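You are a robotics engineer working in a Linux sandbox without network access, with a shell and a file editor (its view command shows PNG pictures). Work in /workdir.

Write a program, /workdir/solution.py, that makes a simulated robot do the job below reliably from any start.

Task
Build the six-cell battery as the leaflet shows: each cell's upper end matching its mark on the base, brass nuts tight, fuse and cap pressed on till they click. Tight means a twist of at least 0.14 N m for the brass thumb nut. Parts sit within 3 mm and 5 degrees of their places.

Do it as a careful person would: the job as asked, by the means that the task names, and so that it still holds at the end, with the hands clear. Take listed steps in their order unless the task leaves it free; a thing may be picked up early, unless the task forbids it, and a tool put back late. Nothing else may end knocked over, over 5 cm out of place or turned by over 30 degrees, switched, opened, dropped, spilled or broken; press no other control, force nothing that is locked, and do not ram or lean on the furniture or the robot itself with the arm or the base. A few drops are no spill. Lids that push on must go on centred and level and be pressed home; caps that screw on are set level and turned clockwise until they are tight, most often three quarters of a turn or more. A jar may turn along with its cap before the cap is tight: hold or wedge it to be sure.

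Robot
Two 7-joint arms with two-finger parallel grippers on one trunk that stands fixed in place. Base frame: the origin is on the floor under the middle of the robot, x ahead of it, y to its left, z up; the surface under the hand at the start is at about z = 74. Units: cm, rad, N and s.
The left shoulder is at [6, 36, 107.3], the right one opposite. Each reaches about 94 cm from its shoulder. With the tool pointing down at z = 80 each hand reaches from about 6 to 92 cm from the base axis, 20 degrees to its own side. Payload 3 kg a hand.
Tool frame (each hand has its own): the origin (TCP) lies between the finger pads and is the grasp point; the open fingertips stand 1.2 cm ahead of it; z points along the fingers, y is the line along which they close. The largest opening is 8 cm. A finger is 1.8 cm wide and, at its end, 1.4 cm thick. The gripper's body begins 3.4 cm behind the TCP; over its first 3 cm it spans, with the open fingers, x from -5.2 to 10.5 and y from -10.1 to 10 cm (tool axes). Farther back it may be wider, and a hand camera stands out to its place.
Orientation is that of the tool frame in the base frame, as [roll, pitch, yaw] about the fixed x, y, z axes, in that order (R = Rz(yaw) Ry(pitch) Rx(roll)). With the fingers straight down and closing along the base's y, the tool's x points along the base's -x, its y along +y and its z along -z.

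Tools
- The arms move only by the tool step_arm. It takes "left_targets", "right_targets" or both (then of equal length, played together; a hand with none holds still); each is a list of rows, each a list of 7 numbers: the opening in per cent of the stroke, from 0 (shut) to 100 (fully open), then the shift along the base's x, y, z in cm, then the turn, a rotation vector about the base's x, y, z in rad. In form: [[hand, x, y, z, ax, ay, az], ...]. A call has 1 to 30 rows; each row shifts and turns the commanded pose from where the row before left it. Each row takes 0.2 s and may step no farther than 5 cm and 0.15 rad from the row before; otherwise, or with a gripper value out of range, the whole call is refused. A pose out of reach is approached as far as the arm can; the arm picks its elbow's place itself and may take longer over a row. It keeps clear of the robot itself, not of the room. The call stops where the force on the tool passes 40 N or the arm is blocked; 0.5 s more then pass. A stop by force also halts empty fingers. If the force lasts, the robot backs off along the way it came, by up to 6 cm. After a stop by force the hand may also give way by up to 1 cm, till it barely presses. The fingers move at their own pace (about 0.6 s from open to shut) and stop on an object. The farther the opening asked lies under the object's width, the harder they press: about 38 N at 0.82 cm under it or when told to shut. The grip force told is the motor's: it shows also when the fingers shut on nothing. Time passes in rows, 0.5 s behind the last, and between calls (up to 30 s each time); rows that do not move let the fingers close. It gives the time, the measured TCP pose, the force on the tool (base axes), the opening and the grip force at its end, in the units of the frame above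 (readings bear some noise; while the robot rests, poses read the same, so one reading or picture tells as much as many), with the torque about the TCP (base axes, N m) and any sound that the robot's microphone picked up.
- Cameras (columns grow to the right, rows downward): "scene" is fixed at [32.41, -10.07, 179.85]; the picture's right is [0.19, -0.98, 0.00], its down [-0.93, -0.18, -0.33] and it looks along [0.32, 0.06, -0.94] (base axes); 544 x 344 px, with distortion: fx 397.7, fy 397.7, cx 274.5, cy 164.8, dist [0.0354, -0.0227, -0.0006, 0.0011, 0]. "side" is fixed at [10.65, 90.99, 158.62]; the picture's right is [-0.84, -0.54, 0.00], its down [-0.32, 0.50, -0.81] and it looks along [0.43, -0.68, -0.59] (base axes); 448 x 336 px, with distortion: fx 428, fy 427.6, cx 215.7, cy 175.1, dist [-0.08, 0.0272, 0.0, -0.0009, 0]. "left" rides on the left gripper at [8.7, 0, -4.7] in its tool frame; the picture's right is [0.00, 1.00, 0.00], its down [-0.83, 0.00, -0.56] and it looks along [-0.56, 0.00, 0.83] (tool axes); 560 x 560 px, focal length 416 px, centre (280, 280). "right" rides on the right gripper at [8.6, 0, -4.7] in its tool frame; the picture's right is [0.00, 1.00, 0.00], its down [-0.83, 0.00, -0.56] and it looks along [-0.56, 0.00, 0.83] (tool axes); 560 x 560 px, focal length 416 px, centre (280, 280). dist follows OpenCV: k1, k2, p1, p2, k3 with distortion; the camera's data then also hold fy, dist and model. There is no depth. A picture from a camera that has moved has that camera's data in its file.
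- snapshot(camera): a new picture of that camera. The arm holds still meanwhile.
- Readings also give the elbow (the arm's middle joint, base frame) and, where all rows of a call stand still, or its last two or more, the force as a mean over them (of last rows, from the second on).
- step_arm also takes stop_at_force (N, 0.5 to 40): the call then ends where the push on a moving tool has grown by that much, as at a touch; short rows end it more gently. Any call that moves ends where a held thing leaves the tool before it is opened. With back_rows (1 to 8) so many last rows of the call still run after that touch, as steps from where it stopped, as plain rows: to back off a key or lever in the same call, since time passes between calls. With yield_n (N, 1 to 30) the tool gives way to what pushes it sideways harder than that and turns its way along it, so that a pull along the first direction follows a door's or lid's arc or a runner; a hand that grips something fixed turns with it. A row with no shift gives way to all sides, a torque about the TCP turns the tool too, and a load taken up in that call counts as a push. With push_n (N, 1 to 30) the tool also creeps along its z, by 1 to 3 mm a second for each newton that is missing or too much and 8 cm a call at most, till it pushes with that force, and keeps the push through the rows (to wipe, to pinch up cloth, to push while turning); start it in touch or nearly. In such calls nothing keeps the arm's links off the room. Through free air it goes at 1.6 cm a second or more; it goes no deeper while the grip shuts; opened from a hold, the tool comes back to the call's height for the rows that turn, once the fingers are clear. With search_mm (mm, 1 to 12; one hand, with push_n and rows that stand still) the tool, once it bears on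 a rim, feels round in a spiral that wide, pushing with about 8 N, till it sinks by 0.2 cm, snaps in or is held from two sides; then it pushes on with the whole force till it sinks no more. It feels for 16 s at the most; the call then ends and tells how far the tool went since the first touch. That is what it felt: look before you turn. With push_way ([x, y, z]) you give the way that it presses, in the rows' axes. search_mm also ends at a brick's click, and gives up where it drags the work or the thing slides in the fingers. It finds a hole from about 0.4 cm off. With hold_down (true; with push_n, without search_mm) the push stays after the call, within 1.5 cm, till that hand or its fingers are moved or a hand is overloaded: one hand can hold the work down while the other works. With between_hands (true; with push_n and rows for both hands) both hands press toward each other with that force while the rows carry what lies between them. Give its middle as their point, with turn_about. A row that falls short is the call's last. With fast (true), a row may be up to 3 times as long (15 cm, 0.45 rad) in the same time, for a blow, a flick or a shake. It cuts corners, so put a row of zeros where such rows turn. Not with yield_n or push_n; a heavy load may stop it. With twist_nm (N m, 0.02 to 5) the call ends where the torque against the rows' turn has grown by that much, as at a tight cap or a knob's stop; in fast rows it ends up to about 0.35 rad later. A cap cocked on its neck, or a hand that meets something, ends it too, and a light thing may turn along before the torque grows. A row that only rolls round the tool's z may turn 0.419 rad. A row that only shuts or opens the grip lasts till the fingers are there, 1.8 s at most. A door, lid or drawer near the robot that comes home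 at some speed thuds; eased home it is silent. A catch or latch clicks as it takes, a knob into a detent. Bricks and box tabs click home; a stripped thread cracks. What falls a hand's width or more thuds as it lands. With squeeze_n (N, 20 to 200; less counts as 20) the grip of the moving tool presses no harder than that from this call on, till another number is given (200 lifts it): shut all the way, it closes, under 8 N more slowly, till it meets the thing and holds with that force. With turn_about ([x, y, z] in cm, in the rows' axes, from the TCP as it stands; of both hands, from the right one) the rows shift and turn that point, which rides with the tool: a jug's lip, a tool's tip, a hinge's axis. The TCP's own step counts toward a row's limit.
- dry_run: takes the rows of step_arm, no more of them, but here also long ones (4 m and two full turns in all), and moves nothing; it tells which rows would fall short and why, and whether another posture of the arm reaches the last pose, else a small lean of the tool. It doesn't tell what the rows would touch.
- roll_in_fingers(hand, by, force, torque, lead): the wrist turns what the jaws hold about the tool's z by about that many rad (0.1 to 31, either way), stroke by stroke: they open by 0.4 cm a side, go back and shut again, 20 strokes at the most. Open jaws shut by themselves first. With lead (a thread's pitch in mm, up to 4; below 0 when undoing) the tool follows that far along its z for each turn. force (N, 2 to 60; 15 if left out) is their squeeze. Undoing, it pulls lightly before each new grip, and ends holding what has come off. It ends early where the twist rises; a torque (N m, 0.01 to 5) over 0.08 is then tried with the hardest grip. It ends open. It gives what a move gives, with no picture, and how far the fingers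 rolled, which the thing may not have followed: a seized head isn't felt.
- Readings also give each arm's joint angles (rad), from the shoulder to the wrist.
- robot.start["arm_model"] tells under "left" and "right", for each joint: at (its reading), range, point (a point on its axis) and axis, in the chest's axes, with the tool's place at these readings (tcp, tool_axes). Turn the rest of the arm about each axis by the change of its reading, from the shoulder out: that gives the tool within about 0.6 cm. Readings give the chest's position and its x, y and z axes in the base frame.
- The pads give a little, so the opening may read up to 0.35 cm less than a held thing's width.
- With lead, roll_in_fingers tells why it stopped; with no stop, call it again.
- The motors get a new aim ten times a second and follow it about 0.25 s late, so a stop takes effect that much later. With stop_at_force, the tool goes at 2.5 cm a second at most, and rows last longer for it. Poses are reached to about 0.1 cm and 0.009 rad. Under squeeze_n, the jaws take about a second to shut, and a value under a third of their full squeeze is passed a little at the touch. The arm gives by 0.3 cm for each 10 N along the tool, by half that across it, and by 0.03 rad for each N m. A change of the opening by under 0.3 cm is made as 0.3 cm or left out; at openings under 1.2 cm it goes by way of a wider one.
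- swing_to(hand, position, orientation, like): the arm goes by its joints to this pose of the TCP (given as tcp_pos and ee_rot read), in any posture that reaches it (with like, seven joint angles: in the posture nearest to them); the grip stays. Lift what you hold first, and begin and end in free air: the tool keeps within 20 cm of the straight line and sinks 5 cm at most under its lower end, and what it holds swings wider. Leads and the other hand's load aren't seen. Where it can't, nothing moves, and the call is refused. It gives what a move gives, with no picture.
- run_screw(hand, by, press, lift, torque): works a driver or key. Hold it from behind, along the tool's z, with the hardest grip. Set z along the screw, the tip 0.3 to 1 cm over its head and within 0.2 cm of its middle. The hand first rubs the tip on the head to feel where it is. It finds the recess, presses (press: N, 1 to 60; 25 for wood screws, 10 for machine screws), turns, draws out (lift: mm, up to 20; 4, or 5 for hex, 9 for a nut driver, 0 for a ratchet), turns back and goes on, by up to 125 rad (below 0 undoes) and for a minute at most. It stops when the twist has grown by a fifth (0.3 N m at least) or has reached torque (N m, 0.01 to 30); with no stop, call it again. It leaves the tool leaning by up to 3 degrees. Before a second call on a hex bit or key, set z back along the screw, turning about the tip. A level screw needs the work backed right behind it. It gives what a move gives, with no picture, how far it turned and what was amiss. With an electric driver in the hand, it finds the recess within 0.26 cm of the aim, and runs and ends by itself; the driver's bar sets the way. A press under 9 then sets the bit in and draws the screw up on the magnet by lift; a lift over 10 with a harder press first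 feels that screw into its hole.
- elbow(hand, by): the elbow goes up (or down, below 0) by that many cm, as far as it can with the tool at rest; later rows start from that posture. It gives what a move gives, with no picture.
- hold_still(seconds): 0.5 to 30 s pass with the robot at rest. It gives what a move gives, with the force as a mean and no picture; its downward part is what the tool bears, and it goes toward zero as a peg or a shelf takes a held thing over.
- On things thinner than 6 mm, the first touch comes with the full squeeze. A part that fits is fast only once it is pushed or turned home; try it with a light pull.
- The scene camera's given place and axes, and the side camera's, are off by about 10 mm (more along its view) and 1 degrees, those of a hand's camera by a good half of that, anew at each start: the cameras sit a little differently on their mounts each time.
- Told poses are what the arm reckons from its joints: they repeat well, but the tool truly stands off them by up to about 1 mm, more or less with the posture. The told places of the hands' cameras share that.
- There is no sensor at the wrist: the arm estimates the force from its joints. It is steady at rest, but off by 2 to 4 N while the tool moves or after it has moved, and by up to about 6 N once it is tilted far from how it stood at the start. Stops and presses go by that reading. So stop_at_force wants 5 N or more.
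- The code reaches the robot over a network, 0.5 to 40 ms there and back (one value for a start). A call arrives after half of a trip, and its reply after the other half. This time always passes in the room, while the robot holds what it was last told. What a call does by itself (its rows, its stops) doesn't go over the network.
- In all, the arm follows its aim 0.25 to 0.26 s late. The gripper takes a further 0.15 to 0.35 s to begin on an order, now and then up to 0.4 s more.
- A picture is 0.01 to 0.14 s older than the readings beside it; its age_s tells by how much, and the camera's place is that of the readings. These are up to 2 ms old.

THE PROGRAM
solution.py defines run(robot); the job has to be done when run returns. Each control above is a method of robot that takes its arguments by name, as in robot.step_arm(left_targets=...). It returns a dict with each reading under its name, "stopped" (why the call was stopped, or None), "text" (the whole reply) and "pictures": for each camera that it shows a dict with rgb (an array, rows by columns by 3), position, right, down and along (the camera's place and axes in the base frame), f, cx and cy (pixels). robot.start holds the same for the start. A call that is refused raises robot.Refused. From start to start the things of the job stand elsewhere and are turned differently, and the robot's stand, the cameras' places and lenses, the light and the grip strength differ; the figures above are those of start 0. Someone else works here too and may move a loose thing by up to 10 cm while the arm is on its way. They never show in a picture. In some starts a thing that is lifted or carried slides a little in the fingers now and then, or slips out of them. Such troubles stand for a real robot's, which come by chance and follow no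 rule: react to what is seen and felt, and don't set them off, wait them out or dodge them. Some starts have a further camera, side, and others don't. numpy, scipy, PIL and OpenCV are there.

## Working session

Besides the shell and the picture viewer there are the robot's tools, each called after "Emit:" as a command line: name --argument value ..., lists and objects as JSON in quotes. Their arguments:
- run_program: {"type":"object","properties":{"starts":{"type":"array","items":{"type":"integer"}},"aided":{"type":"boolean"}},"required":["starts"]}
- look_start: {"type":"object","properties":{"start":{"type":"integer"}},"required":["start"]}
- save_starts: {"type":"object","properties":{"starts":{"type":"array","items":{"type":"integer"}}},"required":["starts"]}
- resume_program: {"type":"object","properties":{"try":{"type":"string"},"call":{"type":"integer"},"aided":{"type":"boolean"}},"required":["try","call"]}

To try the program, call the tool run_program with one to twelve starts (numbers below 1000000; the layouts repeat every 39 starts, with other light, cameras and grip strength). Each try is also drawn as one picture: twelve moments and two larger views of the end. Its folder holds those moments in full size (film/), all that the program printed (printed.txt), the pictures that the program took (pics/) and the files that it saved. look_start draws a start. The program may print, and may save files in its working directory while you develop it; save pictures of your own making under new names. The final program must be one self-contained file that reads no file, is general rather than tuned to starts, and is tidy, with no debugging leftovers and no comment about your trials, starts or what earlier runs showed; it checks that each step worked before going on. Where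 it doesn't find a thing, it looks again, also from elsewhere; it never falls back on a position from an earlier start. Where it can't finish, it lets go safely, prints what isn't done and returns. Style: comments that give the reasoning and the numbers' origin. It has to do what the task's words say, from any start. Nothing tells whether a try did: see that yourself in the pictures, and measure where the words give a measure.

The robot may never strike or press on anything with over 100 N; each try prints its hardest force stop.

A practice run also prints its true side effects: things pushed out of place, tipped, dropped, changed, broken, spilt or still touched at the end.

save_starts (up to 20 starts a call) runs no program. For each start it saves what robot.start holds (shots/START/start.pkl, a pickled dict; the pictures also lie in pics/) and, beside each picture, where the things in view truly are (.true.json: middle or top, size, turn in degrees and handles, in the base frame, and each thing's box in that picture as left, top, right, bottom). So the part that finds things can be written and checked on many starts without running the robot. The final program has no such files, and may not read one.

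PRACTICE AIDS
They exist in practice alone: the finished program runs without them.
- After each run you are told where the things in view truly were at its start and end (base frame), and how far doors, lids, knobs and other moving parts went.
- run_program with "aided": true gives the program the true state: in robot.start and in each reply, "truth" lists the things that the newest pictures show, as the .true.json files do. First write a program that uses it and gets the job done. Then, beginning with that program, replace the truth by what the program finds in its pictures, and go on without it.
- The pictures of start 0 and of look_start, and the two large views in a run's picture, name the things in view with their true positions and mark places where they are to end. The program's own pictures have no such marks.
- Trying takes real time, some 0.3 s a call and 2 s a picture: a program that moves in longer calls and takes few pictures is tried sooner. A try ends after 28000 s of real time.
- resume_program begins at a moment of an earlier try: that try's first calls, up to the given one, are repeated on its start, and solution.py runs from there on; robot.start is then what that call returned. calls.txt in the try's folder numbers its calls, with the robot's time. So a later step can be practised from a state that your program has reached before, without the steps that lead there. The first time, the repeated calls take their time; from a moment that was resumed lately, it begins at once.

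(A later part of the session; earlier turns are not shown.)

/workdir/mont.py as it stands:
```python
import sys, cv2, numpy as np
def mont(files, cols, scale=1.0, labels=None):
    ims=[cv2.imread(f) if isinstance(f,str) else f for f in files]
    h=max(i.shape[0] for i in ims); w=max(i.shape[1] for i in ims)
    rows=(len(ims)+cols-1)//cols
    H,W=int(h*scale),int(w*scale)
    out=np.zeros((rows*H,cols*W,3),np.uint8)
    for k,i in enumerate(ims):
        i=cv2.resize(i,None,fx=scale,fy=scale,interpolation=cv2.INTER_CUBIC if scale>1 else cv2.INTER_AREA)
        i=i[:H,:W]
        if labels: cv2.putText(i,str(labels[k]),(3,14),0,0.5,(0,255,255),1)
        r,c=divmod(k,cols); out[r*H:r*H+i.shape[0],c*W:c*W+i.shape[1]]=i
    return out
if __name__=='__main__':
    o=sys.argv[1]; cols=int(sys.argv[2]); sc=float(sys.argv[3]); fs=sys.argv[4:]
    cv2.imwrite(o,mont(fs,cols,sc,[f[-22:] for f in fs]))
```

```bash
cd /workdir; cat > tab.py <<'E'
import json,glob,pickle,collections
D=collections.defaultdict(list)
for s in range(40):
    th={}
    for f in glob.glob(f'shots/{s}/pics/*.true.json'):
        for t in json.load(open(f))['things']:
            th[(t['name'],tuple(t['centre']))]=t
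    for k,t in th.items(): D[k[0]].append((s,t))
import sys
for n in sys.argv[1:]:
  for k in D:
    if n in k:
        print(k)
        for s,t in D[k]: print(' ',s,t['centre'],t['yaw'],t['tilt'],t['foot_top_z'])
print(D.keys())
E
python3 tab.py base link black grey contact cover
```

```text
battery base
  0 [73.3, -0.9, 79.4] -91.0 0 [74.0, 84.8]
  1 [44.0, -0.2, 79.4] -173.0 0 [74.0, 84.8]
  2 [63.0, 10.0, 79.4] -90.0 0 [74.0, 84.8]
  3 [63.0, 15.0, 79.4] -90.0 0 [74.0, 84.8]
  4 [67.8, 7.7, 79.4] -175.0 0 [74.0, 84.8]
  5 [67.9, -7.5, 79.4] -176.0 0 [74.0, 84.8]
  6 [72.1, 3.2, 79.4] -118.0 0 [74.0, 84.8]
  7 [51.5, 2.1, 79.4] 26.0 0 [74.0, 84.8]
  8 [65.4, -0.1, 79.4] -96.0 0 [74.0, 84.8]
  9 [53.8, 0.0, 79.4] -175.0 0 [74.0, 84.8]
  10 [63.3, -4.4, 79.4] -83.0 0 [74.0, 84.8]
  11 [39.9, 14.5, 79.4] -89.0 0 [74.0, 84.8]
  12 [59.3, -1.4, 79.4] -102.0 0 [74.0, 84.8]
  13 [73.9, 14.2, 79.4] -95.0 0 [74.0, 84.8]
  14 [66.4, 2.3, 79.4] -8.0 0 [74.0, 84.8]
  15 [61.8, 11.8, 79.4] -18.0 0 [74.0, 84.8]
  16 [63.7, 3.9, 79.4] -86.0 0 [74.0, 84.8]
  17 [71.4, 16.3, 79.4] 89.0 0 [74.0, 84.8]
  18 [61.1, -3.3, 79.4] -29.0 0 [74.0, 84.8]
  19 [53.7, -0.5, 79.4] -22.0 0 [74.0, 84.8]
  20 [68.5, 4.9, 79.4] -94.0 0 [74.0, 84.8]
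  21 [69.1, 3.5, 79.4] -28.0 0 [74.0, 84.8]
  22 [64.5, 4.9, 79.4] -172.0 0 [74.0, 84.8]
  23 [52.7, 11.5, 79.4] 164.0 0 [74.0, 84.8]
  24 [69.8, 3.8, 79.4] 172.0 0 [74.0, 84.8]
  25 [66.1, 0.5, 79.4] -88.0 0 [74.0, 84.8]
  26 [39.3, -7.4, 79.4] -71.0 0 [74.0, 84.8]
  27 [65.4, -0.8, 79.4] -68.0 0 [74.0, 84.8]
  28 [69.0, -5.1, 79.4] -92.0 0 [74.0, 84.8]
  29 [66.6, 12.4, 79.4] 8.0 0 [74.0, 84.8]
  30 [46.6, 9.7, 79.4] 55.0 0 [74.0, 84.8]
  31 [66.9, 5.7, 79.4] -90.0 0 [74.0, 84.8]
  32 [58.9, 4.8, 79.4] -102.0 0 [74.0, 84.8]
  33 [63.0, 0.0, 79.4] -90.0 0 [74.0, 84.8]
  34 [64.3, 15.4, 79.4] 0.0 0 [74.0, 84.8]
  35 [74.0, -5.3, 79.4] -86.0 0 [74.0, 84.8]
  36 [62.4, -1.3, 79.4] -95.0 0 [74.0, 84.8]
  37 [69.7, -1.8, 79.4] -156.0 0 [74.0, 84.8]
  38 [59.5, -3.9, 79.4] 173.0 0 [74.0, 84.8]
  39 [73.3, -0.9, 79.4] -91.0 0 [74.0, 84.8]
link strip
  0 [57.4, -5.9, 74.3] -9.0 0 [74.0, 74.6]
  1 [62.4, 20.8, 75.7] -102.0 0 [75.4, 76.0]
  2 [58.2, 32.2, 75.7] -90.0 0 [75.4, 76.0]
  3 [58.2, 37.2, 75.7] -90.0 0 [75.4, 76.0]
  4 [70.4, 42.1, 75.6] 92.0 4 [74.6, 76.5]
  5 [40.8, 15.8, 74.3] -113.0 0 [74.0, 74.6]
  6 [62.3, 27.2, 75.7] -91.0 0 [75.4, 76.0]
  7 [48.4, 25.1, 75.7] -89.0 0 [75.4, 76.0]
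  8 [48.9, 22.1, 75.7] -94.0 0 [75.4, 76.0]
  9 [54.5, 16.3, 75.7] -92.0 0 [75.4, 76.0]
  10 [66.8, 12.5, 75.5] -159.0 7 [74.6, 76.3]
  11 [57.2, 3.9, 74.3] 167.0 0 [74.0, 74.6]
  12 [57.5, 21.2, 75.7] 87.0 0 [75.4, 76.0]
  13 [61.2, 47.4, 74.7] -3.0 15 [74.0, 75.3]
  14 [58.6, 25.5, 75.7] -87.0 0 [75.4, 76.0]
  15 [60.3, 32.2, 75.7] -91.0 0 [75.4, 76.0]
  16 [57.1, 29.1, 75.7] 76.0 0 [75.4, 76.0]
  17 [53.1, 38.9, 74.3] 84.0 0 [74.0, 74.6]
  18 [63.3, 22.3, 75.7] -89.0 0 [75.4, 76.0]
  19 [58.9, 21.1, 75.7] -86.0 0 [75.4, 76.0]
  20 [55.9, 26.2, 75.0] 43.0 5 [74.0, 76.0]
  21 [58.2, 22.2, 75.7] -90.0 0 [75.4, 76.0]
  22 [56.2, 25.8, 75.7] -95.0 0 [75.4, 76.0]
  23 [58.2, 32.2, 75.7] -90.0 0 [75.4, 76.0]
  24 [63.2, 32.2, 75.7] -90.0 0 [75.4, 76.0]
  25 [57.3, 22.8, 75.7] -90.0 0 [75.4, 76.0]
  26 [58.2, 22.2, 75.7] -90.0 0 [75.4, 76.0]
  27 [53.7, -1.4, 74.3] 89.0 0 [74.0, 74.6]
  28 [52.1, -3.8, 74.3] -57.0 0 [74.0, 74.6]
  29 [57.7, 31.8, 75.7] -92.0 0 [75.4, 76.0]
  30 [75.1, 10.2, 74.3] 53.0 0 [74.0, 74.6]
  31 [63.2, 27.2, 75.7] -90.0 0 [75.4, 76.0]
  32 [57.0, 26.4, 75.7] -88.0 0 [75.4, 76.0]
  33 [45.3, -3.1, 74.3] 9.0 0 [74.0, 74.6]
  34 [58.2, 37.2, 75.7] -90.0 0 [75.4, 76.0]
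  35 [55.3, 9.8, 74.3] -98.0 0 [74.0, 74.6]
  36 [57.1, 22.3, 75.7] -90.0 0 [75.4, 76.0]
  37 [53.6, 24.8, 75.7] 97.0 0 [75.4, 76.0]
  38 [58.2, 22.2, 75.7] -90.0 0 [75.4, 76.0]
  39 [57.4, -5.9, 74.3] -9.0 0 [74.0, 74.6]
black cell holder
  0 [76.1, 21.7, 76.0] -91.0 0 [75.4, 76.6]
  1 [74.1, 14.8, 75.8] 73.0 4 [74.6, 77.0]
  2 [70.2, 32.2, 76.0] -90.0 0 [75.4, 76.6]
  3 [70.1, 26.1, 75.6] -88.0 6 [74.0, 77.2]
  4 [52.9, 35.9, 75.3] 56.0 5 [74.0, 76.6]
  5 [75.2, 17.2, 76.0] -90.0 0 [75.4, 76.6]
  6 [69.2, 24.0, 75.8] -89.0 4 [74.6, 76.9]
  7 [60.4, 25.4, 76.0] -89.0 0 [75.4, 76.6]
  8 [60.9, 21.3, 76.0] -94.0 0 [75.4, 76.6]
  9 [66.5, 15.9, 76.0] -92.0 0 [75.4, 76.6]
  10 [50.2, -3.1, 74.6] 42.0 0 [74.0, 75.2]
  11 [75.7, 22.8, 75.7] -83.0 3 [74.6, 76.9]
  12 [70.2, 22.2, 76.0] -90.0 0 [75.4, 76.6]
  13 [74.2, 36.1, 76.0] -93.0 0 [75.4, 76.6]
  14 [70.8, 28.7, 75.7] 86.0 3 [74.6, 76.9]
  15 [72.3, 32.1, 76.0] -91.0 0 [75.4, 76.6]
  16 [66.7, 27.8, 76.0] -90.0 0 [75.4, 76.6]
  17 [80.2, 37.2, 76.0] -90.0 0 [75.4, 76.6]
  18 [75.3, 22.5, 76.0] -89.0 0 [75.4, 76.6]
  19 [70.9, 22.0, 76.0] -86.0 0 [75.4, 76.6]
  20 [68.8, 31.5, 75.9] 83.0 4 [74.6, 77.2]
  21 [70.2, 22.2, 76.0] -90.0 0 [75.4, 76.6]
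  22 [70.3, 27.0, 76.0] -92.0 0 [75.4, 76.6]
  23 [70.2, 32.2, 76.0] -90.0 0 [75.4, 76.6]
  24 [72.3, 32.2, 76.0] 62.0 0 [75.4, 76.6]
  25 [69.3, 22.8, 76.0] -90.0 0 [75.4, 76.6]
  26 [66.0, 1.1, 74.6] -82.0 0 [74.0, 75.2]
  27 [78.1, 29.8, 75.7] -173.0 7 [74.0, 77.4]
  28 [75.2, 17.2, 76.0] -90.0 0 [75.4, 76.6]
  29 [40.8, 19.4, 74.6] 57.0 0 [74.0, 75.2]
  30 [75.2, 32.2, 76.0] -90.0 0 [75.4, 76.6]
  31 [75.2, 27.2, 76.0] -90.0 0 [75.4, 76.6]
  32 [69.0, 26.7, 76.0] -88.0 0 [75.4, 76.6]
  33 [69.2, 6.1, 75.3] -92.0 5 [74.0, 76.7]
  34 [70.2, 37.2, 76.0] -90.0 0 [75.4, 76.6]
  35 [80.2, 16.9, 76.0] -92.0 0 [75.4, 76.6]
  36 [69.1, 22.4, 76.0] -90.0 0 [75.4, 76.6]
  37 [68.5, 20.0, 76.0] -81.0 0 [75.4, 76.6]
  38 [50.9, 15.8, 75.7] -107.0 26 [74.0, 77.4]
  39 [76.1, 21.7, 76.0] -91.0 0 [75.4, 76.6]
grey cell holder
  0 [51.8, 17.7, 75.0] 26.0 3 [74.0, 76.0]
  1 [54.2, 27.4, 75.0] -83.0 6 [74.0, 76.1]
  2 [50.9, 23.4, 75.6] 109.0 18 [74.0, 77.1]
  3 [52.9, 31.9, 75.9] 88.0 4 [74.6, 77.2]
  4 [47.7, 21.8, 74.6] -176.0 0 [74.0, 75.2]
  5 [64.0, 19.3, 76.0] 94.0 0 [75.4, 76.6]
  6 [46.4, 26.0, 74.6] -79.0 0 [74.0, 75.2]
  7 [39.4, 31.8, 75.3] -89.0 33 [74.0, 76.5]
  8 [41.1, 12.5, 75.7] 89.0 7 [74.0, 77.4]
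  9 [45.5, 20.0, 75.1] 120.0 5 [74.0, 76.2]
  10 [72.2, -3.3, 74.6] -96.0 0 [74.0, 75.2]
  11 [57.7, 19.6, 76.0] -88.0 0 [75.4, 76.6]
  12 [46.5, 24.3, 75.0] 133.0 3 [74.0, 76.0]
  13 [49.2, 31.7, 75.5] 157.0 20 [74.0, 76.9]
  14 [44.0, 1.0, 74.6] -1.0 0 [74.0, 75.2]
  15 [34.9, 26.1, 74.6] 91.0 0 [74.0, 75.2]
  16 [41.7, 25.5, 75.3] 155.0 8 [74.0, 76.7]
  17 [46.7, 22.8, 74.6] -19.0 0 [74.0, 75.2]
  18 [46.8, 14.2, 74.9] 164.0 2 [74.0, 75.8]
  19 [52.9, 20.7, 76.0] -86.0 0 [75.4, 76.6]
  20 [52.7, 14.1, 74.6] -20.0 0 [74.0, 75.2]
  21 [48.7, 8.3, 74.9] 89.0 13 [74.0, 75.8]
  22 [37.8, 18.0, 74.6] -31.0 0 [74.0, 75.2]
  23 [51.6, 38.6, 76.0] 91.0 5 [74.6, 77.4]
  24 [44.4, 28.6, 74.6] -102.0 0 [74.0, 75.2]
  25 [46.2, 28.9, 75.0] 58.0 16 [74.0, 75.9]
  26 [49.2, 26.7, 74.9] 90.0 15 [74.0, 75.9]
  27 [47.2, 19.7, 75.5] -55.0 6 [74.0, 77.0]
  28 [45.7, 15.9, 74.6] 81.0 0 [74.0, 75.2]
  29 [39.2, 38.3, 74.6] -52.0 0 [74.0, 75.2]
  30 [51.8, 37.5, 75.0] 125.0 4 [74.0, 76.0]
  31 [48.4, 10.3, 74.6] -20.0 0 [74.0, 75.2]
  32 [39.2, 17.0, 74.6] -8.0 0 [74.0, 75.2]
  33 [44.6, 18.3, 75.0] 15.0 2 [74.0, 76.0]
  34 [46.4, 21.0, 74.6] 94.0 0 [74.0, 75.2]
  35 [62.2, 17.6, 76.0] -92.0 0 [75.4, 76.6]
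  36 [39.3, -0.4, 74.6] 153.0 0 [74.0, 75.2]
  37 [47.1, 18.9, 75.5] 82.0 6 [74.0, 77.0]
  38 [76.4, 2.3, 74.6] -83.0 0 [74.0, 75.2]
  39 [51.8, 17.7, 75.0] 26.0 3 [74.0, 76.0]
contact board
  0 [85.0, 18.9, 75.6] 88.0 36 [74.0, 77.3]
  1 [78.6, 9.6, 76.4] -102.0 9 [74.0, 78.9]
  2 [75.7, 30.9, 76.4] 88.0 0 [75.4, 77.4]
  3 [76.2, 37.2, 76.4] -90.0 0 [75.4, 77.4]
  4 [79.4, 43.8, 76.4] -91.0 5 [74.6, 78.2]
  5 [82.8, 19.7, 76.2] 93.0 3 [74.6, 77.7]
  6 [80.3, 26.8, 76.4] -91.0 0 [75.4, 77.4]
  7 [66.4, 25.5, 76.4] -89.0 0 [75.4, 77.4]
  8 [66.9, 21.0, 76.4] -94.0 0 [75.4, 77.4]
  9 [72.5, 15.6, 76.4] -92.0 0 [75.4, 77.4]
  10 [82.1, 22.3, 75.4] 2.0 3 [74.0, 76.9]
  11 [66.6, 24.0, 76.2] 87.0 4 [74.6, 77.9]
  12 [76.2, 22.2, 76.4] -90.0 0 [75.4, 77.4]
  13 [80.2, 35.8, 76.4] -93.0 0 [75.4, 77.4]
  14 [45.0, 19.4, 75.4] -177.0 2 [74.0, 76.8]
  15 [78.3, 32.0, 76.4] -91.0 0 [75.4, 77.4]
  16 [71.6, 29.0, 76.4] -95.0 0 [75.4, 77.4]
  17 [86.2, 37.2, 76.4] -90.0 0 [75.4, 77.4]
  18 [81.7, 9.2, 75.9] 93.0 5 [74.0, 77.8]
  19 [43.2, 21.5, 75.0] 86.0 0 [74.0, 76.0]
  20 [87.5, 27.3, 76.4] -86.0 0 [75.4, 77.4]
  21 [76.2, 22.2, 76.4] -90.0 0 [75.4, 77.4]
  22 [78.0, 31.5, 76.3] -93.0 4 [74.6, 78.0]
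  23 [76.2, 32.2, 76.4] -90.0 0 [75.4, 77.4]
  24 [81.2, 32.2, 76.4] -90.0 0 [75.4, 77.4]
  25 [75.3, 22.9, 76.4] -90.0 0 [75.4, 77.4]
  26 [79.2, 27.2, 75.6] -93.0 32 [74.0, 77.2]
  27 [75.0, 14.6, 76.4] 92.0 0 [75.4, 77.4]
  28 [81.2, 17.2, 76.4] -90.0 0 [75.4, 77.4]
  29 [73.4, 34.1, 76.2] -118.0 4 [74.6, 77.7]
  30 [81.2, 32.2, 76.4] -90.0 0 [75.4, 77.4]
  31 [81.2, 27.2, 76.4] -90.0 0 [75.4, 77.4]
  32 [75.5, 32.3, 76.3] -103.0 4 [74.6, 78.0]
  33 [75.7, 22.2, 76.4] -89.0 0 [75.4, 77.4]
  34 [76.2, 37.2, 76.4] -90.0 0 [75.4, 77.4]
  35 [86.2, 16.7, 76.4] -92.0 0 [75.4, 77.4]
  36 [75.1, 22.4, 76.4] -90.0 0 [75.4, 77.4]
  37 [79.4, 27.3, 75.9] -176.0 25 [74.0, 77.9]
  38 [72.5, 28.6, 76.4] 73.0 0 [75.4, 77.4]
  39 [85.0, 18.9, 75.6] 88.0 36 [74.0, 77.3]
battery cover
  0 [70.1, 21.8, 75.9] -91.0 0 [75.4, 76.4]
  1 [68.3, 19.5, 75.9] -102.0 0 [75.4, 76.4]
  2 [64.2, 32.2, 75.9] -90.0 0 [75.4, 76.4]
  3 [64.1, 42.8, 75.8] -83.0 4 [74.6, 77.0]
  4 [69.0, 19.8, 74.5] 140.0 0 [74.0, 75.0]
  5 [69.2, 17.2, 75.9] -90.0 0 [75.4, 76.4]
  6 [53.1, 8.3, 74.5] -31.0 0 [74.0, 75.0]
  7 [54.4, 25.2, 75.9] -89.0 0 [75.4, 76.4]
  8 [54.9, 21.7, 75.9] -94.0 0 [75.4, 76.4]
  9 [60.5, 16.1, 75.9] -92.0 0 [75.4, 76.4]
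  10 [49.3, 19.5, 75.4] 65.0 6 [74.0, 76.8]
  11 [62.2, -4.9, 74.5] 12.0 0 [74.0, 75.0]
  12 [64.2, 22.2, 75.9] -90.0 0 [75.4, 76.4]
  13 [48.7, 13.7, 74.5] -129.0 0 [74.0, 75.0]
  14 [45.4, 33.9, 74.5] 72.0 0 [74.0, 75.0]
  15 [66.3, 32.2, 75.9] -91.0 0 [75.4, 76.4]
  16 [46.3, 1.6, 74.5] -38.0 0 [74.0, 75.0]
  17 [74.2, 37.2, 75.9] -90.0 0 [75.4, 76.4]
  18 [69.3, 22.4, 75.9] -89.0 0 [75.4, 76.4]
  19 [64.9, 21.5, 75.9] -86.0 0 [75.4, 76.4]
  20 [75.5, 26.5, 75.9] -86.0 0 [75.4, 76.4]
  21 [64.2, 22.2, 75.9] -90.0 0 [75.4, 76.4]
  22 [64.3, 27.2, 75.9] -92.0 0 [75.4, 76.4]
  23 [64.2, 32.2, 75.9] -90.0 0 [75.4, 76.4]
  24 [44.2, 11.4, 74.5] -9.0 0 [74.0, 75.0]
  25 [41.8, 1.5, 74.5] -27.0 0 [74.0, 75.0]
  26 [64.2, 22.2, 75.9] -90.0 0 [75.4, 76.4]
  27 [63.1, 22.8, 75.9] -90.0 0 [75.4, 76.4]
  28 [69.2, 17.2, 75.9] -90.0 0 [75.4, 76.4]
  29 [63.7, 31.6, 75.9] -92.0 0 [75.4, 76.4]
  30 [69.2, 32.2, 75.9] -90.0 0 [75.4, 76.4]
  31 [51.0, 28.4, 74.5] 91.0 0 [74.0, 75.0]
  32 [62.8, 32.2, 75.8] 99.0 4 [74.6, 77.0]
  33 [53.8, 27.4, 75.7] -167.0 14 [74.4, 77.0]
  34 [64.2, 37.2, 75.9] -90.0 0 [75.4, 76.4]
  35 [71.4, 21.3, 75.7] -87.0 4 [74.6, 76.8]
  36 [63.1, 22.4, 75.9] -90.0 0 [75.4, 76.4]
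  37 [62.6, 19.1, 75.9] -81.0 0 [75.4, 76.4]
  38 [64.2, 22.2, 75.9] -90.0 0 [75.4, 76.4]
  39 [70.1, 21.8, 75.9] -91.0 0 [75.4, 76.4]
dict_keys(['battery base', 'link strip', 'black cell holder', 'grey cell holder', 'contact board', 'battery cover', 'lithium cell', 'brass thumb nut', 'purple fuse', 'red socket cap'])
```

```bash
cd /workdir; python3 tab.py fuse cap ; python3 - <<'E'
import json,glob,pickle
for s in range(40):
    th={}
    for f in glob.glob(f'shots/{s}/pics/*.true.json'):
        for t in json.load(open(f))['things']:
            th[(t['name'],tuple(t['centre']))]=t
    d=pickle.load(open(f'shots/{s}/start.pkl','rb'))
    print(s,'cells',[(*t['centre'],t['tilt']) for t in th.values() if t['name']=='lithium cell'])
    print('   nuts',[(*t['centre'],t['tilt']) for t in th.values() if 'nut' in t['name']], d['left_tcp_pos'],d['right_tcp_pos'],d['chest position'])
E
```

```text
purple fuse
  0 [83.9, 3.1, 74.4] 160.0 90 [74.0, 74.9]
  1 [51.0, -13.1, 74.4] 86.0 90 [74.0, 74.9]
  2 [70.5, 10.1, 74.4] -103.0 90 [74.0, 74.9]
  3 [56.2, 11.8, 74.4] 11.0 90 [74.0, 74.9]
  4 [83.8, 17.9, 74.4] -37.0 90 [74.0, 74.9]
  5 [59.6, 3.2, 74.4] 11.0 90 [74.0, 74.9]
  6 [46.8, -12.5, 74.8] 39.0 80 [73.8, 75.8]
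  7 [49.8, -8.1, 74.8] -164.0 93 [74.0, 75.6]
  8 [52.0, 5.1, 74.4] 125.0 90 [74.0, 74.9]
  9 [83.3, -34.4, 74.4] 139.0 90 [74.0, 74.9]
  10 [78.3, -3.8, 74.4] 99.0 90 [74.0, 74.9]
  11 [80.5, -7.9, 74.4] 93.0 90 [74.0, 74.9]
  12 [50.0, 8.7, 74.4] -35.0 90 [74.0, 74.9]
  13 [60.2, 6.1, 74.4] 100.0 90 [74.0, 74.9]
  14 [51.3, -7.4, 74.6] 176.0 96 [74.0, 75.2]
  15 [44.9, 26.6, 74.4] 111.0 90 [74.0, 74.9]
  16 [35.6, -20.0, 74.4] -102.0 90 [74.0, 74.9]
  17 [45.3, -3.0, 74.4] 105.0 90 [74.0, 74.9]
  18 [49.6, -13.9, 74.4] 119.0 90 [74.0, 74.9]
  19 [67.9, 1.4, 74.4] 179.0 90 [74.0, 74.9]
  20 [54.5, -25.9, 74.4] 21.0 90 [74.0, 74.9]
  21 [44.3, -9.1, 74.4] -122.0 90 [74.0, 74.9]
  22 [42.5, -22.7, 74.4] 5.0 90 [74.0, 74.9]
  23 [49.6, -15.1, 74.9] -27.0 109 [74.0, 75.9]
  24 [63.2, 13.4, 74.4] -131.0 90 [74.0, 74.9]
  25 [41.0, -8.0, 74.4] 16.0 90 [74.0, 74.9]
  26 [67.7, -35.6, 74.4] 145.0 90 [74.0, 74.9]
  27 [42.4, 7.4, 74.4] 93.0 90 [74.0, 74.9]
  28 [65.8, -29.5, 75.0] -179.0 90 [74.6, 75.5]
  29 [38.9, -11.5, 74.4] 75.0 90 [74.0, 74.9]
  30 [50.6, -3.7, 74.4] 38.0 90 [74.0, 74.9]
  31 [54.6, -1.6, 74.4] -50.0 90 [74.0, 74.9]
  32 [44.3, -17.5, 74.4] 150.0 90 [74.0, 74.9]
  33 [45.6, -17.2, 74.4] -168.0 90 [74.0, 74.9]
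  34 [64.6, 22.2, 74.4] 126.0 90 [74.0, 74.9]
  35 [54.0, -15.7, 75.0] 124.0 90 [74.6, 75.5]
  36 [78.8, -5.7, 74.4] 29.0 90 [74.0, 74.9]
  37 [71.6, -38.6, 74.4] -61.0 90 [74.0, 74.9]
  38 [66.2, 6.0, 74.4] -46.0 90 [74.0, 74.9]
  39 [83.9, 3.1, 74.4] 160.0 90 [74.0, 74.9]
red socket cap
  0 [64.2, 5.3, 74.8] 99.0 0 [74.0, 75.6]
  1 [70.7, -34.5, 74.8] -7.0 0 [74.0, 75.6]
  2 [48.8, 1.7, 75.4] 166.0 0 [74.6, 76.2]
  3 [58.6, -15.9, 74.8] -127.0 0 [74.0, 75.6]
  4 [42.4, -7.3, 74.8] 17.0 0 [74.0, 75.6]
  5 [71.3, -38.8, 74.8] 128.0 0 [74.0, 75.6]
  6 [92.1, -21.8, 74.8] -8.0 0 [74.0, 75.6]
  7 [64.0, 10.6, 74.8] -9.0 0 [74.0, 75.6]
  8 [85.0, -28.5, 74.8] -9.0 0 [74.0, 75.6]
  9 [49.2, -37.8, 74.8] 102.0 0 [74.0, 75.6]
  10 [74.4, -15.2, 74.8] 158.0 0 [74.0, 75.6]
  11 [74.2, 4.5, 74.8] -24.0 0 [74.0, 75.6]
  12 [71.9, 7.3, 74.8] 44.0 0 [74.0, 75.6]
  13 [89.9, -16.8, 74.8] 96.0 0 [74.0, 75.6]
  14 [54.7, -18.7, 75.4] -169.0 0 [74.6, 76.2]
  15 [59.3, -17.0, 75.1] 94.0 20 [74.0, 76.3]
  16 [42.0, -14.6, 74.8] -27.0 0 [74.0, 75.6]
  17 [58.3, 13.0, 74.8] -143.0 0 [74.0, 75.6]
  18 [55.3, 7.0, 74.8] 116.0 0 [74.0, 75.6]
  19 [67.7, -31.5, 74.8] -131.0 0 [74.0, 75.6]
  20 [62.1, 7.3, 74.8] 169.0 0 [74.0, 75.6]
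  21 [66.1, -31.9, 74.8] -150.0 0 [74.0, 75.6]
  22 [50.0, 11.7, 74.8] -110.0 0 [74.0, 75.6]
  23 [53.2, -20.4, 74.8] -172.0 0 [74.0, 75.6]
  24 [56.0, 3.8, 74.8] 88.0 0 [74.0, 75.6]
  25 [83.4, -20.8, 74.8] 123.0 0 [74.0, 75.6]
  26 [74.5, 2.3, 74.8] 54.0 0 [74.0, 75.6]
  27 [40.0, -14.0, 74.8] 119.0 0 [74.0, 75.6]
  28 [81.7, -8.4, 74.8] -165.0 0 [74.0, 75.6]
  29 [41.7, 4.8, 74.8] -138.0 0 [74.0, 75.6]
  30 [58.3, -4.1, 75.4] 0.0 0 [74.6, 76.2]
  31 [73.4, 5.8, 74.8] 170.0 0 [74.0, 75.6]
  32 [48.2, 2.9, 74.8] -25.0 0 [74.0, 75.6]
  33 [41.8, -29.2, 74.8] -20.0 0 [74.0, 75.6]
  34 [52.7, -5.7, 75.4] 41.0 0 [74.6, 76.2]
  35 [91.8, -34.5, 74.8] 107.0 0 [74.0, 75.6]
  36 [71.4, -7.3, 74.8] 94.0 0 [74.0, 75.6]
  37 [50.8, -3.0, 74.8] -41.0 0 [74.0, 75.6]
  38 [45.9, -8.3, 74.8] 134.0 0 [74.0, 75.6]
  39 [64.2, 5.3, 74.8] 99.0 0 [74.0, 75.6]
dict_keys(['battery base', 'link strip', 'black cell holder', 'grey cell holder', 'contact board', 'battery cover', 'lithium cell', 'brass thumb nut', 'purple fuse', 'red socket cap'])
0 cells [(52.9, -26.4, 77.5, 0), (85.1, -22.5, 78.1, 180), (79.6, -30.8, 77.5, 0), (90.3, -17.2, 78.1, 180), (87.5, -37.8, 77.5, 0), (85.2, -27.7, 78.1, 180)]
   nuts [(60.7, -19.7, 74.6, 0), (60.4, 2.8, 74.6, 0)] [67.58, 14.78, 103.6] [56.96, -29.01, 106.71] [0.01, -0.0, 107.32]
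1 cells [(73.1, -30.3, 77.5, 0), (73.8, -14.9, 78.1, 180), (44.4, -13.4, 77.5, 0), (79.3, -9.9, 78.1, 180), (65.1, -4.7, 77.5, 0), (73.5, -20.0, 78.1, 180)]
   nuts [(88.5, -30.6, 74.6, 0), (49.3, -27.1, 74.6, 0)] [61.92, 15.68, 102.88] [44.65, -32.64, 103.18] [-0.02, -0.01, 107.3]
2 cells [(75.9, 19.0, 77.5, 0), (69.0, -12.4, 78.1, 180), (70.5, -24.3, 77.5, 0), (74.2, -7.3, 78.1, 180), (69.5, -0.8, 77.5, 0), (68.9, -17.6, 78.1, 180)]
   nuts [(55.9, -15.7, 74.6, 0), (61.7, -18.1, 74.6, 0)] [60.77, 30.02, 106.87] [65.66, -23.06, 105.25] [0.01, 0.01, 107.31]
3 cells [(71.4, 6.8, 77.5, 0), (70.0, -9.1, 78.1, 180), (69.9, 13.6, 77.5, 0), (75.2, -3.9, 78.1, 180), (50.6, 12.7, 77.5, 0), (69.9, -14.3, 78.1, 180)]
   nuts [(76.1, 9.2, 74.6, 0), (41.7, 7.5, 74.6, 0)] [46.66, 27.88, 109.86] [57.3, -22.19, 109.15] [-0.0, -0.0, 107.29]
4 cells [(73.4, 1.6, 77.5, 0), (72.0, -9.6, 78.1, 180), (75.8, -23.2, 77.5, 0), (77.6, -4.8, 78.1, 180), (62.3, -17.3, 77.5, 0), (71.7, -14.8, 78.1, 180)]
   nuts [(49.3, -6.7, 74.6, 0), (55.2, 14.9, 74.6, 0)] [52.17, 19.52, 104.85] [58.18, -21.86, 112.1] [-0.01, 0.01, 107.29]
5 cells [(81.9, 3.0, 77.5, 0), (72.1, -26.3, 78.1, 180), (51.5, -25.2, 77.5, 0), (76.6, -20.5, 78.1, 180), (65.8, 0.8, 77.5, 0), (72.7, -31.5, 78.1, 180)]
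   nuts [(83.9, -19.7, 74.6, 0), (71.5, -15.0, 74.6, 0)] [40.46, 6.87, 110.49] [47.26, -26.28, 105.67] [-0.01, 0.01, 107.29]
6 cells [(62.4, -0.8, 77.5, 0), (71.6, -16.8, 78.1, 180), (81.8, -0.9, 77.5, 0), (76.3, -11.2, 78.1, 180), (87.8, -17.1, 77.5, 0), (72.1, -22.0, 78.1, 180)]
   nuts [(58.1, -22.9, 74.6, 0), (85.1, -27.0, 74.6, 0)] [56.31, 19.67, 112.79] [58.02, -27.74, 102.97] [-0.01, 0.01, 107.29]
7 cells [(45.9, -13.1, 77.5, 0), (69.1, -18.0, 78.1, 180), (70.8, -2.8, 77.5, 0), (75.0, -13.5, 78.1, 180), (75.5, -7.1, 77.5, 0), (68.5, -23.1, 78.1, 180)]
   nuts [(65.5, 4.6, 74.6, 0), (37.2, -13.3, 74.6, 0)] [57.03, 24.64, 108.39] [52.49, -21.04, 104.31] [-0.02, -0.0, 107.32]
8 cells [(44.5, -17.4, 77.5, 0), (66.8, -20.9, 78.1, 180), (47.8, -5.6, 77.5, 0), (71.7, -15.4, 78.1, 180), (46.8, -23.6, 77.5, 0), (67.1, -26.1, 78.1, 180)]
   nuts [(46.9, 2.7, 74.6, 0), (72.6, 8.6, 74.6, 0)] [56.95, 15.55, 109.03] [53.14, -25.37, 104.35] [-0.0, -0.0, 107.31]
9 cells [(67.8, -0.5, 77.5, 0), (69.7, -17.4, 78.1, 180), (77.7, -36.1, 77.5, 0), (73.6, -11.2, 78.1, 180), (60.3, -11.5, 77.5, 0), (70.8, -22.5, 78.1, 180)]
   nuts [(73.3, -38.3, 74.6, 0), (36.0, -15.6, 74.6, 0)] [66.86, 10.71, 109.67] [49.27, -37.62, 106.66] [0.01, 0.02, 107.28]
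10 cells [(78.1, -24.9, 77.5, 0), (66.9, -26.0, 78.1, 180), (36.4, -6.9, 77.5, 0), (72.8, -21.5, 78.1, 180), (49.5, -37.8, 77.5, 0), (66.3, -31.1, 78.1, 180)]
   nuts [(44.5, -20.2, 74.6, 0), (82.2, -34.3, 74.6, 0)] [57.13, 15.58, 105.29] [48.66, -29.96, 104.12] [-0.02, 0.01, 107.31]
11 cells [(93.2, -25.2, 77.5, 0), (71.3, -19.1, 78.1, 180), (55.2, -32.1, 77.5, 0), (76.7, -14.0, 78.1, 180), (85.9, -24.3, 77.5, 0), (71.2, -24.3, 78.1, 180)]
   nuts [(44.8, -8.2, 74.6, 0), (82.9, -32.7, 74.6, 0)] [53.33, 24.65, 110.27] [48.74, -18.15, 109.85] [-0.02, -0.01, 107.31]
12 cells [(81.6, -24.3, 77.5, 0), (68.0, -21.7, 78.1, 180), (70.4, 0.0, 77.5, 0), (72.1, -15.6, 78.1, 180), (70.1, -6.9, 77.5, 0), (69.0, -26.8, 78.1, 180)]
   nuts [(47.7, -2.2, 74.6, 0), (51.9, -5.6, 74.6, 0)] [55.0, 23.92, 107.69] [45.48, -24.76, 106.04] [-0.01, 0.01, 107.31]
13 cells [(80.9, 10.4, 77.5, 0), (78.2, -6.2, 78.1, 180), (52.1, 0.0, 77.5, 0), (84.5, -2.4, 78.1, 180), (60.2, -17.3, 77.5, 0), (76.9, -11.2, 78.1, 180)]
   nuts [(64.1, -12.4, 75.2, 0), (76.2, -22.8, 74.6, 0)] [47.53, 22.3, 105.63] [60.88, -15.04, 106.12] [-0.02, -0.0, 107.3]
14 cells [(74.2, -27.1, 77.5, 0), (67.0, -15.1, 78.1, 180), (83.5, -23.4, 77.5, 0), (71.5, -9.3, 78.1, 180), (39.0, -16.7, 77.5, 0), (67.6, -20.3, 78.1, 180)]
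   nuts [(78.7, -13.9, 74.6, 0), (38.2, -24.3, 74.6, 0)] [50.26, 17.13, 102.48] [47.1, -29.65, 106.85] [0.0, 0.0, 107.3]
15 cells [(69.5, -20.4, 77.5, 0), (70.6, -4.5, 78.1, 180), (68.6, -26.1, 77.5, 0), (75.6, 0.9, 78.1, 180), (44.5, 6.8, 77.5, 0), (70.8, -9.7, 78.1, 180)]
   nuts [(78.8, 11.5, 74.6, 0), (46.6, -6.9, 74.6, 0)] [62.56, 25.47, 104.95] [53.24, -20.2, 106.69] [-0.01, 0.02, 107.32]
16 cells [(71.0, 0.1, 77.5, 0), (66.4, -18.6, 78.1, 180), (31.8, -12.4, 77.5, 0), (71.3, -13.2, 78.1, 180), (78.7, -11.3, 77.5, 0), (66.6, -23.8, 78.1, 180)]
   nuts [(57.5, 0.3, 74.6, 0), (44.0, -8.1, 74.6, 0)] [50.59, 27.4, 109.03] [54.68, -24.56, 108.79] [-0.01, 0.01, 107.31]
17 cells [(85.4, 21.7, 77.5, 0), (82.0, -6.8, 78.1, 180), (63.9, 19.0, 77.5, 0), (87.4, -1.9, 78.1, 180), (83.9, -20.7, 77.5, 0), (81.7, -12.0, 78.1, 180)]
   nuts [(80.0, 17.9, 74.6, 0), (53.3, 8.8, 74.6, 0)] [46.34, 28.23, 106.16] [47.87, -7.91, 106.36] [0.01, 0.01, 107.31]
18 cells [(76.5, 5.9, 77.5, 0), (74.7, -22.7, 78.1, 180), (80.8, -2.8, 77.5, 0), (80.3, -18.0, 78.1, 180), (76.7, -34.6, 77.5, 0), (74.2, -27.9, 78.1, 180)]
   nuts [(75.6, -6.0, 74.6, 0), (63.5, -28.1, 74.7, 13)] [52.02, 16.43, 111.91] [48.17, -19.31, 107.25] [-0.0, -0.01, 107.3]
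19 cells [(79.2, -22.1, 77.5, 0), (67.9, -20.5, 78.1, 180), (69.5, -5.0, 77.5, 0), (73.1, -15.3, 78.1, 180), (47.5, -33.3, 77.5, 0), (67.9, -25.7, 78.1, 180)]
   nuts [(75.2, 1.8, 74.6, 0), (39.1, -19.3, 74.6, 0)] [50.4, 16.73, 112.49] [53.66, -28.17, 110.99] [0.01, 0.0, 107.29]
20 cells [(54.1, 6.1, 77.5, 0), (81.4, -14.0, 78.1, 180), (58.6, -4.3, 77.5, 0), (86.4, -8.7, 78.1, 180), (82.1, -28.1, 77.5, 0), (81.5, -19.2, 78.1, 180)]
   nuts [(81.2, 10.0, 74.6, 0), (75.1, -19.3, 74.6, 0)] [55.68, 30.13, 112.57] [61.15, -17.14, 103.01] [0.01, -0.0, 107.32]
21 cells [(77.7, -12.7, 77.5, 0), (66.5, -18.1, 78.1, 180), (57.3, -7.8, 77.5, 0), (71.5, -12.7, 78.1, 180), (39.0, -5.7, 77.5, 0), (66.6, -23.3, 78.1, 180)]
   nuts [(50.9, -3.8, 74.6, 0), (42.8, 4.5, 74.6, 0)] [62.59, 17.46, 102.86] [51.16, -22.23, 110.87] [0.0, -0.01, 107.29]
22 cells [(70.7, -28.7, 77.5, 0), (68.6, -14.8, 78.1, 180), (81.3, -18.9, 77.5, 0), (73.6, -9.4, 78.1, 180), (77.5, 10.8, 77.5, 0), (68.7, -20.0, 78.1, 180)]
   nuts [(64.8, -2.4, 74.6, 0), (48.7, 5.5, 74.6, 0)] [49.75, 20.45, 111.53] [58.75, -26.52, 102.68] [-0.01, -0.0, 107.32]
23 cells [(44.4, -9.6, 77.5, 0), (66.7, -6.5, 78.1, 180), (66.7, 17.0, 77.5, 0), (71.8, -1.1, 78.1, 180), (75.5, 17.6, 77.5, 0), (66.9, -11.7, 78.1, 180)]
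   nuts [(79.4, -21.4, 74.6, 0), (74.4, 8.9, 74.6, 0)] [50.33, 18.16, 107.7] [50.87, -16.54, 107.98] [-0.01, -0.0, 107.29]
24 cells [(72.3, 15.8, 77.5, 0), (74.8, -14.9, 78.1, 180), (88.4, -16.2, 77.5, 0), (79.8, -9.5, 78.1, 180), (67.7, -15.8, 77.5, 0), (75.1, -20.1, 78.1, 180)]
   nuts [(56.8, 12.9, 74.6, 0), (56.1, -2.8, 74.9, 44)] [52.16, 37.89, 105.74] [61.04, -12.77, 108.64] [0.0, 0.0, 107.31]
25 cells [(72.2, -33.3, 77.5, 0), (68.9, -20.2, 78.1, 180), (72.7, 6.9, 77.5, 0), (73.6, -14.5, 78.1, 180), (73.0, -5.7, 77.5, 0), (69.4, -25.3, 78.1, 180)]
   nuts [(48.4, -31.0, 74.6, 0), (57.6, -2.3, 74.6, 0)] [60.63, 11.97, 110.92] [52.08, -25.62, 103.26] [0.01, 0.01, 107.3]
26 cells [(48.2, -15.2, 77.5, 0), (68.8, -20.5, 78.1, 180), (76.2, -7.1, 77.5, 0), (74.4, -15.7, 78.1, 180), (56.3, -0.8, 77.5, 0), (68.4, -25.7, 78.1, 180)]
   nuts [(71.7, -4.1, 74.6, 0), (49.8, 9.8, 74.6, 0)] [52.65, 15.81, 109.97] [57.69, -33.67, 105.52] [-0.01, -0.0, 107.32]
27 cells [(48.3, -13.0, 77.5, 0), (67.9, -20.5, 78.1, 180), (78.6, -21.0, 77.5, 0), (73.1, -15.3, 78.1, 180), (76.6, -6.3, 77.5, 0), (67.9, -25.7, 78.1, 180)]
   nuts [(75.8, -1.4, 74.6, 0), (62.1, -18.4, 75.2, 0)] [48.34, 21.33, 112.67] [61.08, -30.77, 104.79] [0.0, 0.01, 107.32]
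28 cells [(82.1, -16.6, 77.5, 0), (72.0, -28.3, 78.1, 180), (85.7, -30.4, 77.5, 0), (77.2, -23.1, 78.1, 180), (76.9, -12.5, 77.5, 0), (72.0, -33.5, 78.1, 180)]
   nuts [(79.7, 1.9, 74.6, 0), (47.2, -19.7, 74.6, 0)] [62.03, 27.61, 108.59] [58.8, -33.98, 103.99] [0.0, -0.01, 107.3]
29 cells [(55.9, 1.9, 77.5, 0), (68.1, -12.6, 78.1, 180), (74.2, 0.2, 77.5, 0), (74.0, -8.2, 78.1, 180), (48.7, 5.0, 77.5, 0), (67.4, -17.8, 78.1, 180)]
   nuts [(42.6, -0.7, 74.6, 0), (63.3, 1.5, 74.6, 0)] [53.55, 26.55, 105.42] [58.63, -19.67, 106.98] [-0.01, -0.0, 107.32]
30 cells [(82.4, -11.4, 77.5, 0), (72.9, -10.5, 78.1, 180), (74.1, -26.1, 77.5, 0), (78.1, -5.3, 78.1, 180), (63.8, 12.6, 77.5, 0), (72.9, -15.7, 78.1, 180)]
   nuts [(48.3, -11.5, 74.6, 0), (84.5, 3.0, 74.6, 0)] [51.07, 27.72, 104.95] [63.9, -24.48, 106.24] [-0.0, 0.0, 107.3]
31 cells [(50.1, -9.2, 77.5, 0), (74.4, -14.1, 78.1, 180), (75.4, 11.8, 77.5, 0), (80.8, -10.3, 78.1, 180), (80.0, 4.5, 77.5, 0), (73.1, -19.1, 78.1, 180)]
   nuts [(77.6, -0.5, 74.6, 0), (47.8, 2.9, 74.6, 0)] [51.26, 21.92, 102.56] [59.09, -23.5, 103.25] [0.01, 0.01, 107.3]
32 cells [(67.2, -7.8, 77.5, 0), (70.2, -18.8, 78.1, 180), (68.2, -29.5, 77.5, 0), (75.4, -13.6, 78.1, 180), (66.7, 9.4, 77.5, 0), (70.2, -24.0, 78.1, 180)]
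   nuts [(57.8, -29.1, 74.8, 21), (43.3, 1.0, 74.6, 0)] [65.29, 17.37, 103.97] [58.34, -26.51, 109.33] [-0.01, -0.0, 107.3]
33 cells [(53.4, 2.7, 77.5, 0), (71.3, -19.3, 78.1, 180), (74.1, -7.1, 77.5, 0), (76.1, -13.8, 78.1, 180), (74.3, -1.3, 77.5, 0), (71.6, -24.5, 78.1, 180)]
   nuts [(68.4, -32.1, 74.6, 0), (39.0, -17.0, 74.6, 0)] [50.87, 12.33, 107.74] [46.18, -28.29, 112.02] [0.0, -0.0, 107.29]
34 cells [(55.8, 22.4, 77.5, 0), (69.2, -2.6, 78.1, 180), (59.5, 7.6, 77.5, 0), (74.7, 2.3, 78.1, 180), (69.1, -14.7, 77.5, 0), (68.9, -7.8, 78.1, 180)]
   nuts [(77.2, -16.4, 74.6, 0), (35.8, 10.4, 74.6, 0)] [53.52, 28.69, 104.37] [48.33, -17.86, 109.33] [-0.02, 0.0, 107.29]
35 cells [(51.3, -8.9, 77.5, 0), (78.3, -26.6, 78.1, 180), (83.1, -15.3, 77.5, 0), (83.8, -21.7, 78.1, 180), (63.8, -6.6, 77.5, 0), (78.0, -31.7, 78.1, 180)]
   nuts [(60.7, -0.2, 74.6, 0), (83.4, -0.6, 74.6, 0)] [67.0, 15.28, 108.07] [54.31, -32.4, 103.68] [0.0, -0.01, 107.31]
36 cells [(46.2, -10.5, 77.5, 0), (68.6, -20.6, 78.1, 180), (79.9, -24.5, 77.5, 0), (74.1, -15.7, 78.1, 180), (73.9, -2.3, 77.5, 0), (68.4, -25.8, 78.1, 180)]
   nuts [(53.7, -4.9, 74.6, 0), (51.0, 0.9, 74.6, 0)] [65.55, 22.22, 112.58] [58.63, -25.51, 105.47] [-0.0, -0.01, 107.32]
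37 cells [(79.0, -15.2, 77.5, 0), (66.7, -19.9, 78.1, 180), (40.1, -8.5, 77.5, 0), (72.2, -15.0, 78.1, 180), (47.3, -18.4, 77.5, 0), (66.5, -25.1, 78.1, 180)]
   nuts [(79.6, -24.1, 74.6, 0), (61.0, -26.1, 75.2, 0)] [51.74, 12.22, 112.79] [57.72, -31.19, 106.71] [0.0, -0.0, 107.3]
38 cells [(57.3, 2.8, 77.5, 0), (68.2, -16.8, 78.1, 180), (43.2, -13.8, 77.5, 0), (73.7, -11.9, 78.1, 180), (69.4, -28.3, 77.5, 0), (67.9, -22.0, 78.1, 180)]
   nuts [(45.0, 8.8, 74.6, 0), (50.3, -31.3, 74.6, 0)] [48.37, 22.0, 103.07] [47.95, -18.71, 107.36] [-0.01, -0.0, 107.31]
39 cells [(52.9, -26.4, 77.5, 0), (85.1, -22.5, 78.1, 180), (79.6, -30.8, 77.5, 0), (90.3, -17.2, 78.1, 180), (87.5, -37.8, 77.5, 0), (85.2, -27.7, 78.1, 180)]
   nuts [(60.7, -19.7, 74.6, 0), (60.4, 2.8, 74.6, 0)] [54.53, 14.79, 110.34] [63.13, -26.36, 111.65] [-0.0, -0.0, 107.29]
```

```bash
cd /workdir; python3 mont.py tmp/c.png 3 1.1 shots/{13,14,15,16,17,18,19,20,21,22,23,24}/pics/000_scene.png;  python3 mont.py tmp/d.png 3 1.1 shots/{25,26,27,28,29,30,31,32,33,34,35,36,37,38,39}/pics/000_scene.png
```

```text
(no output)
```

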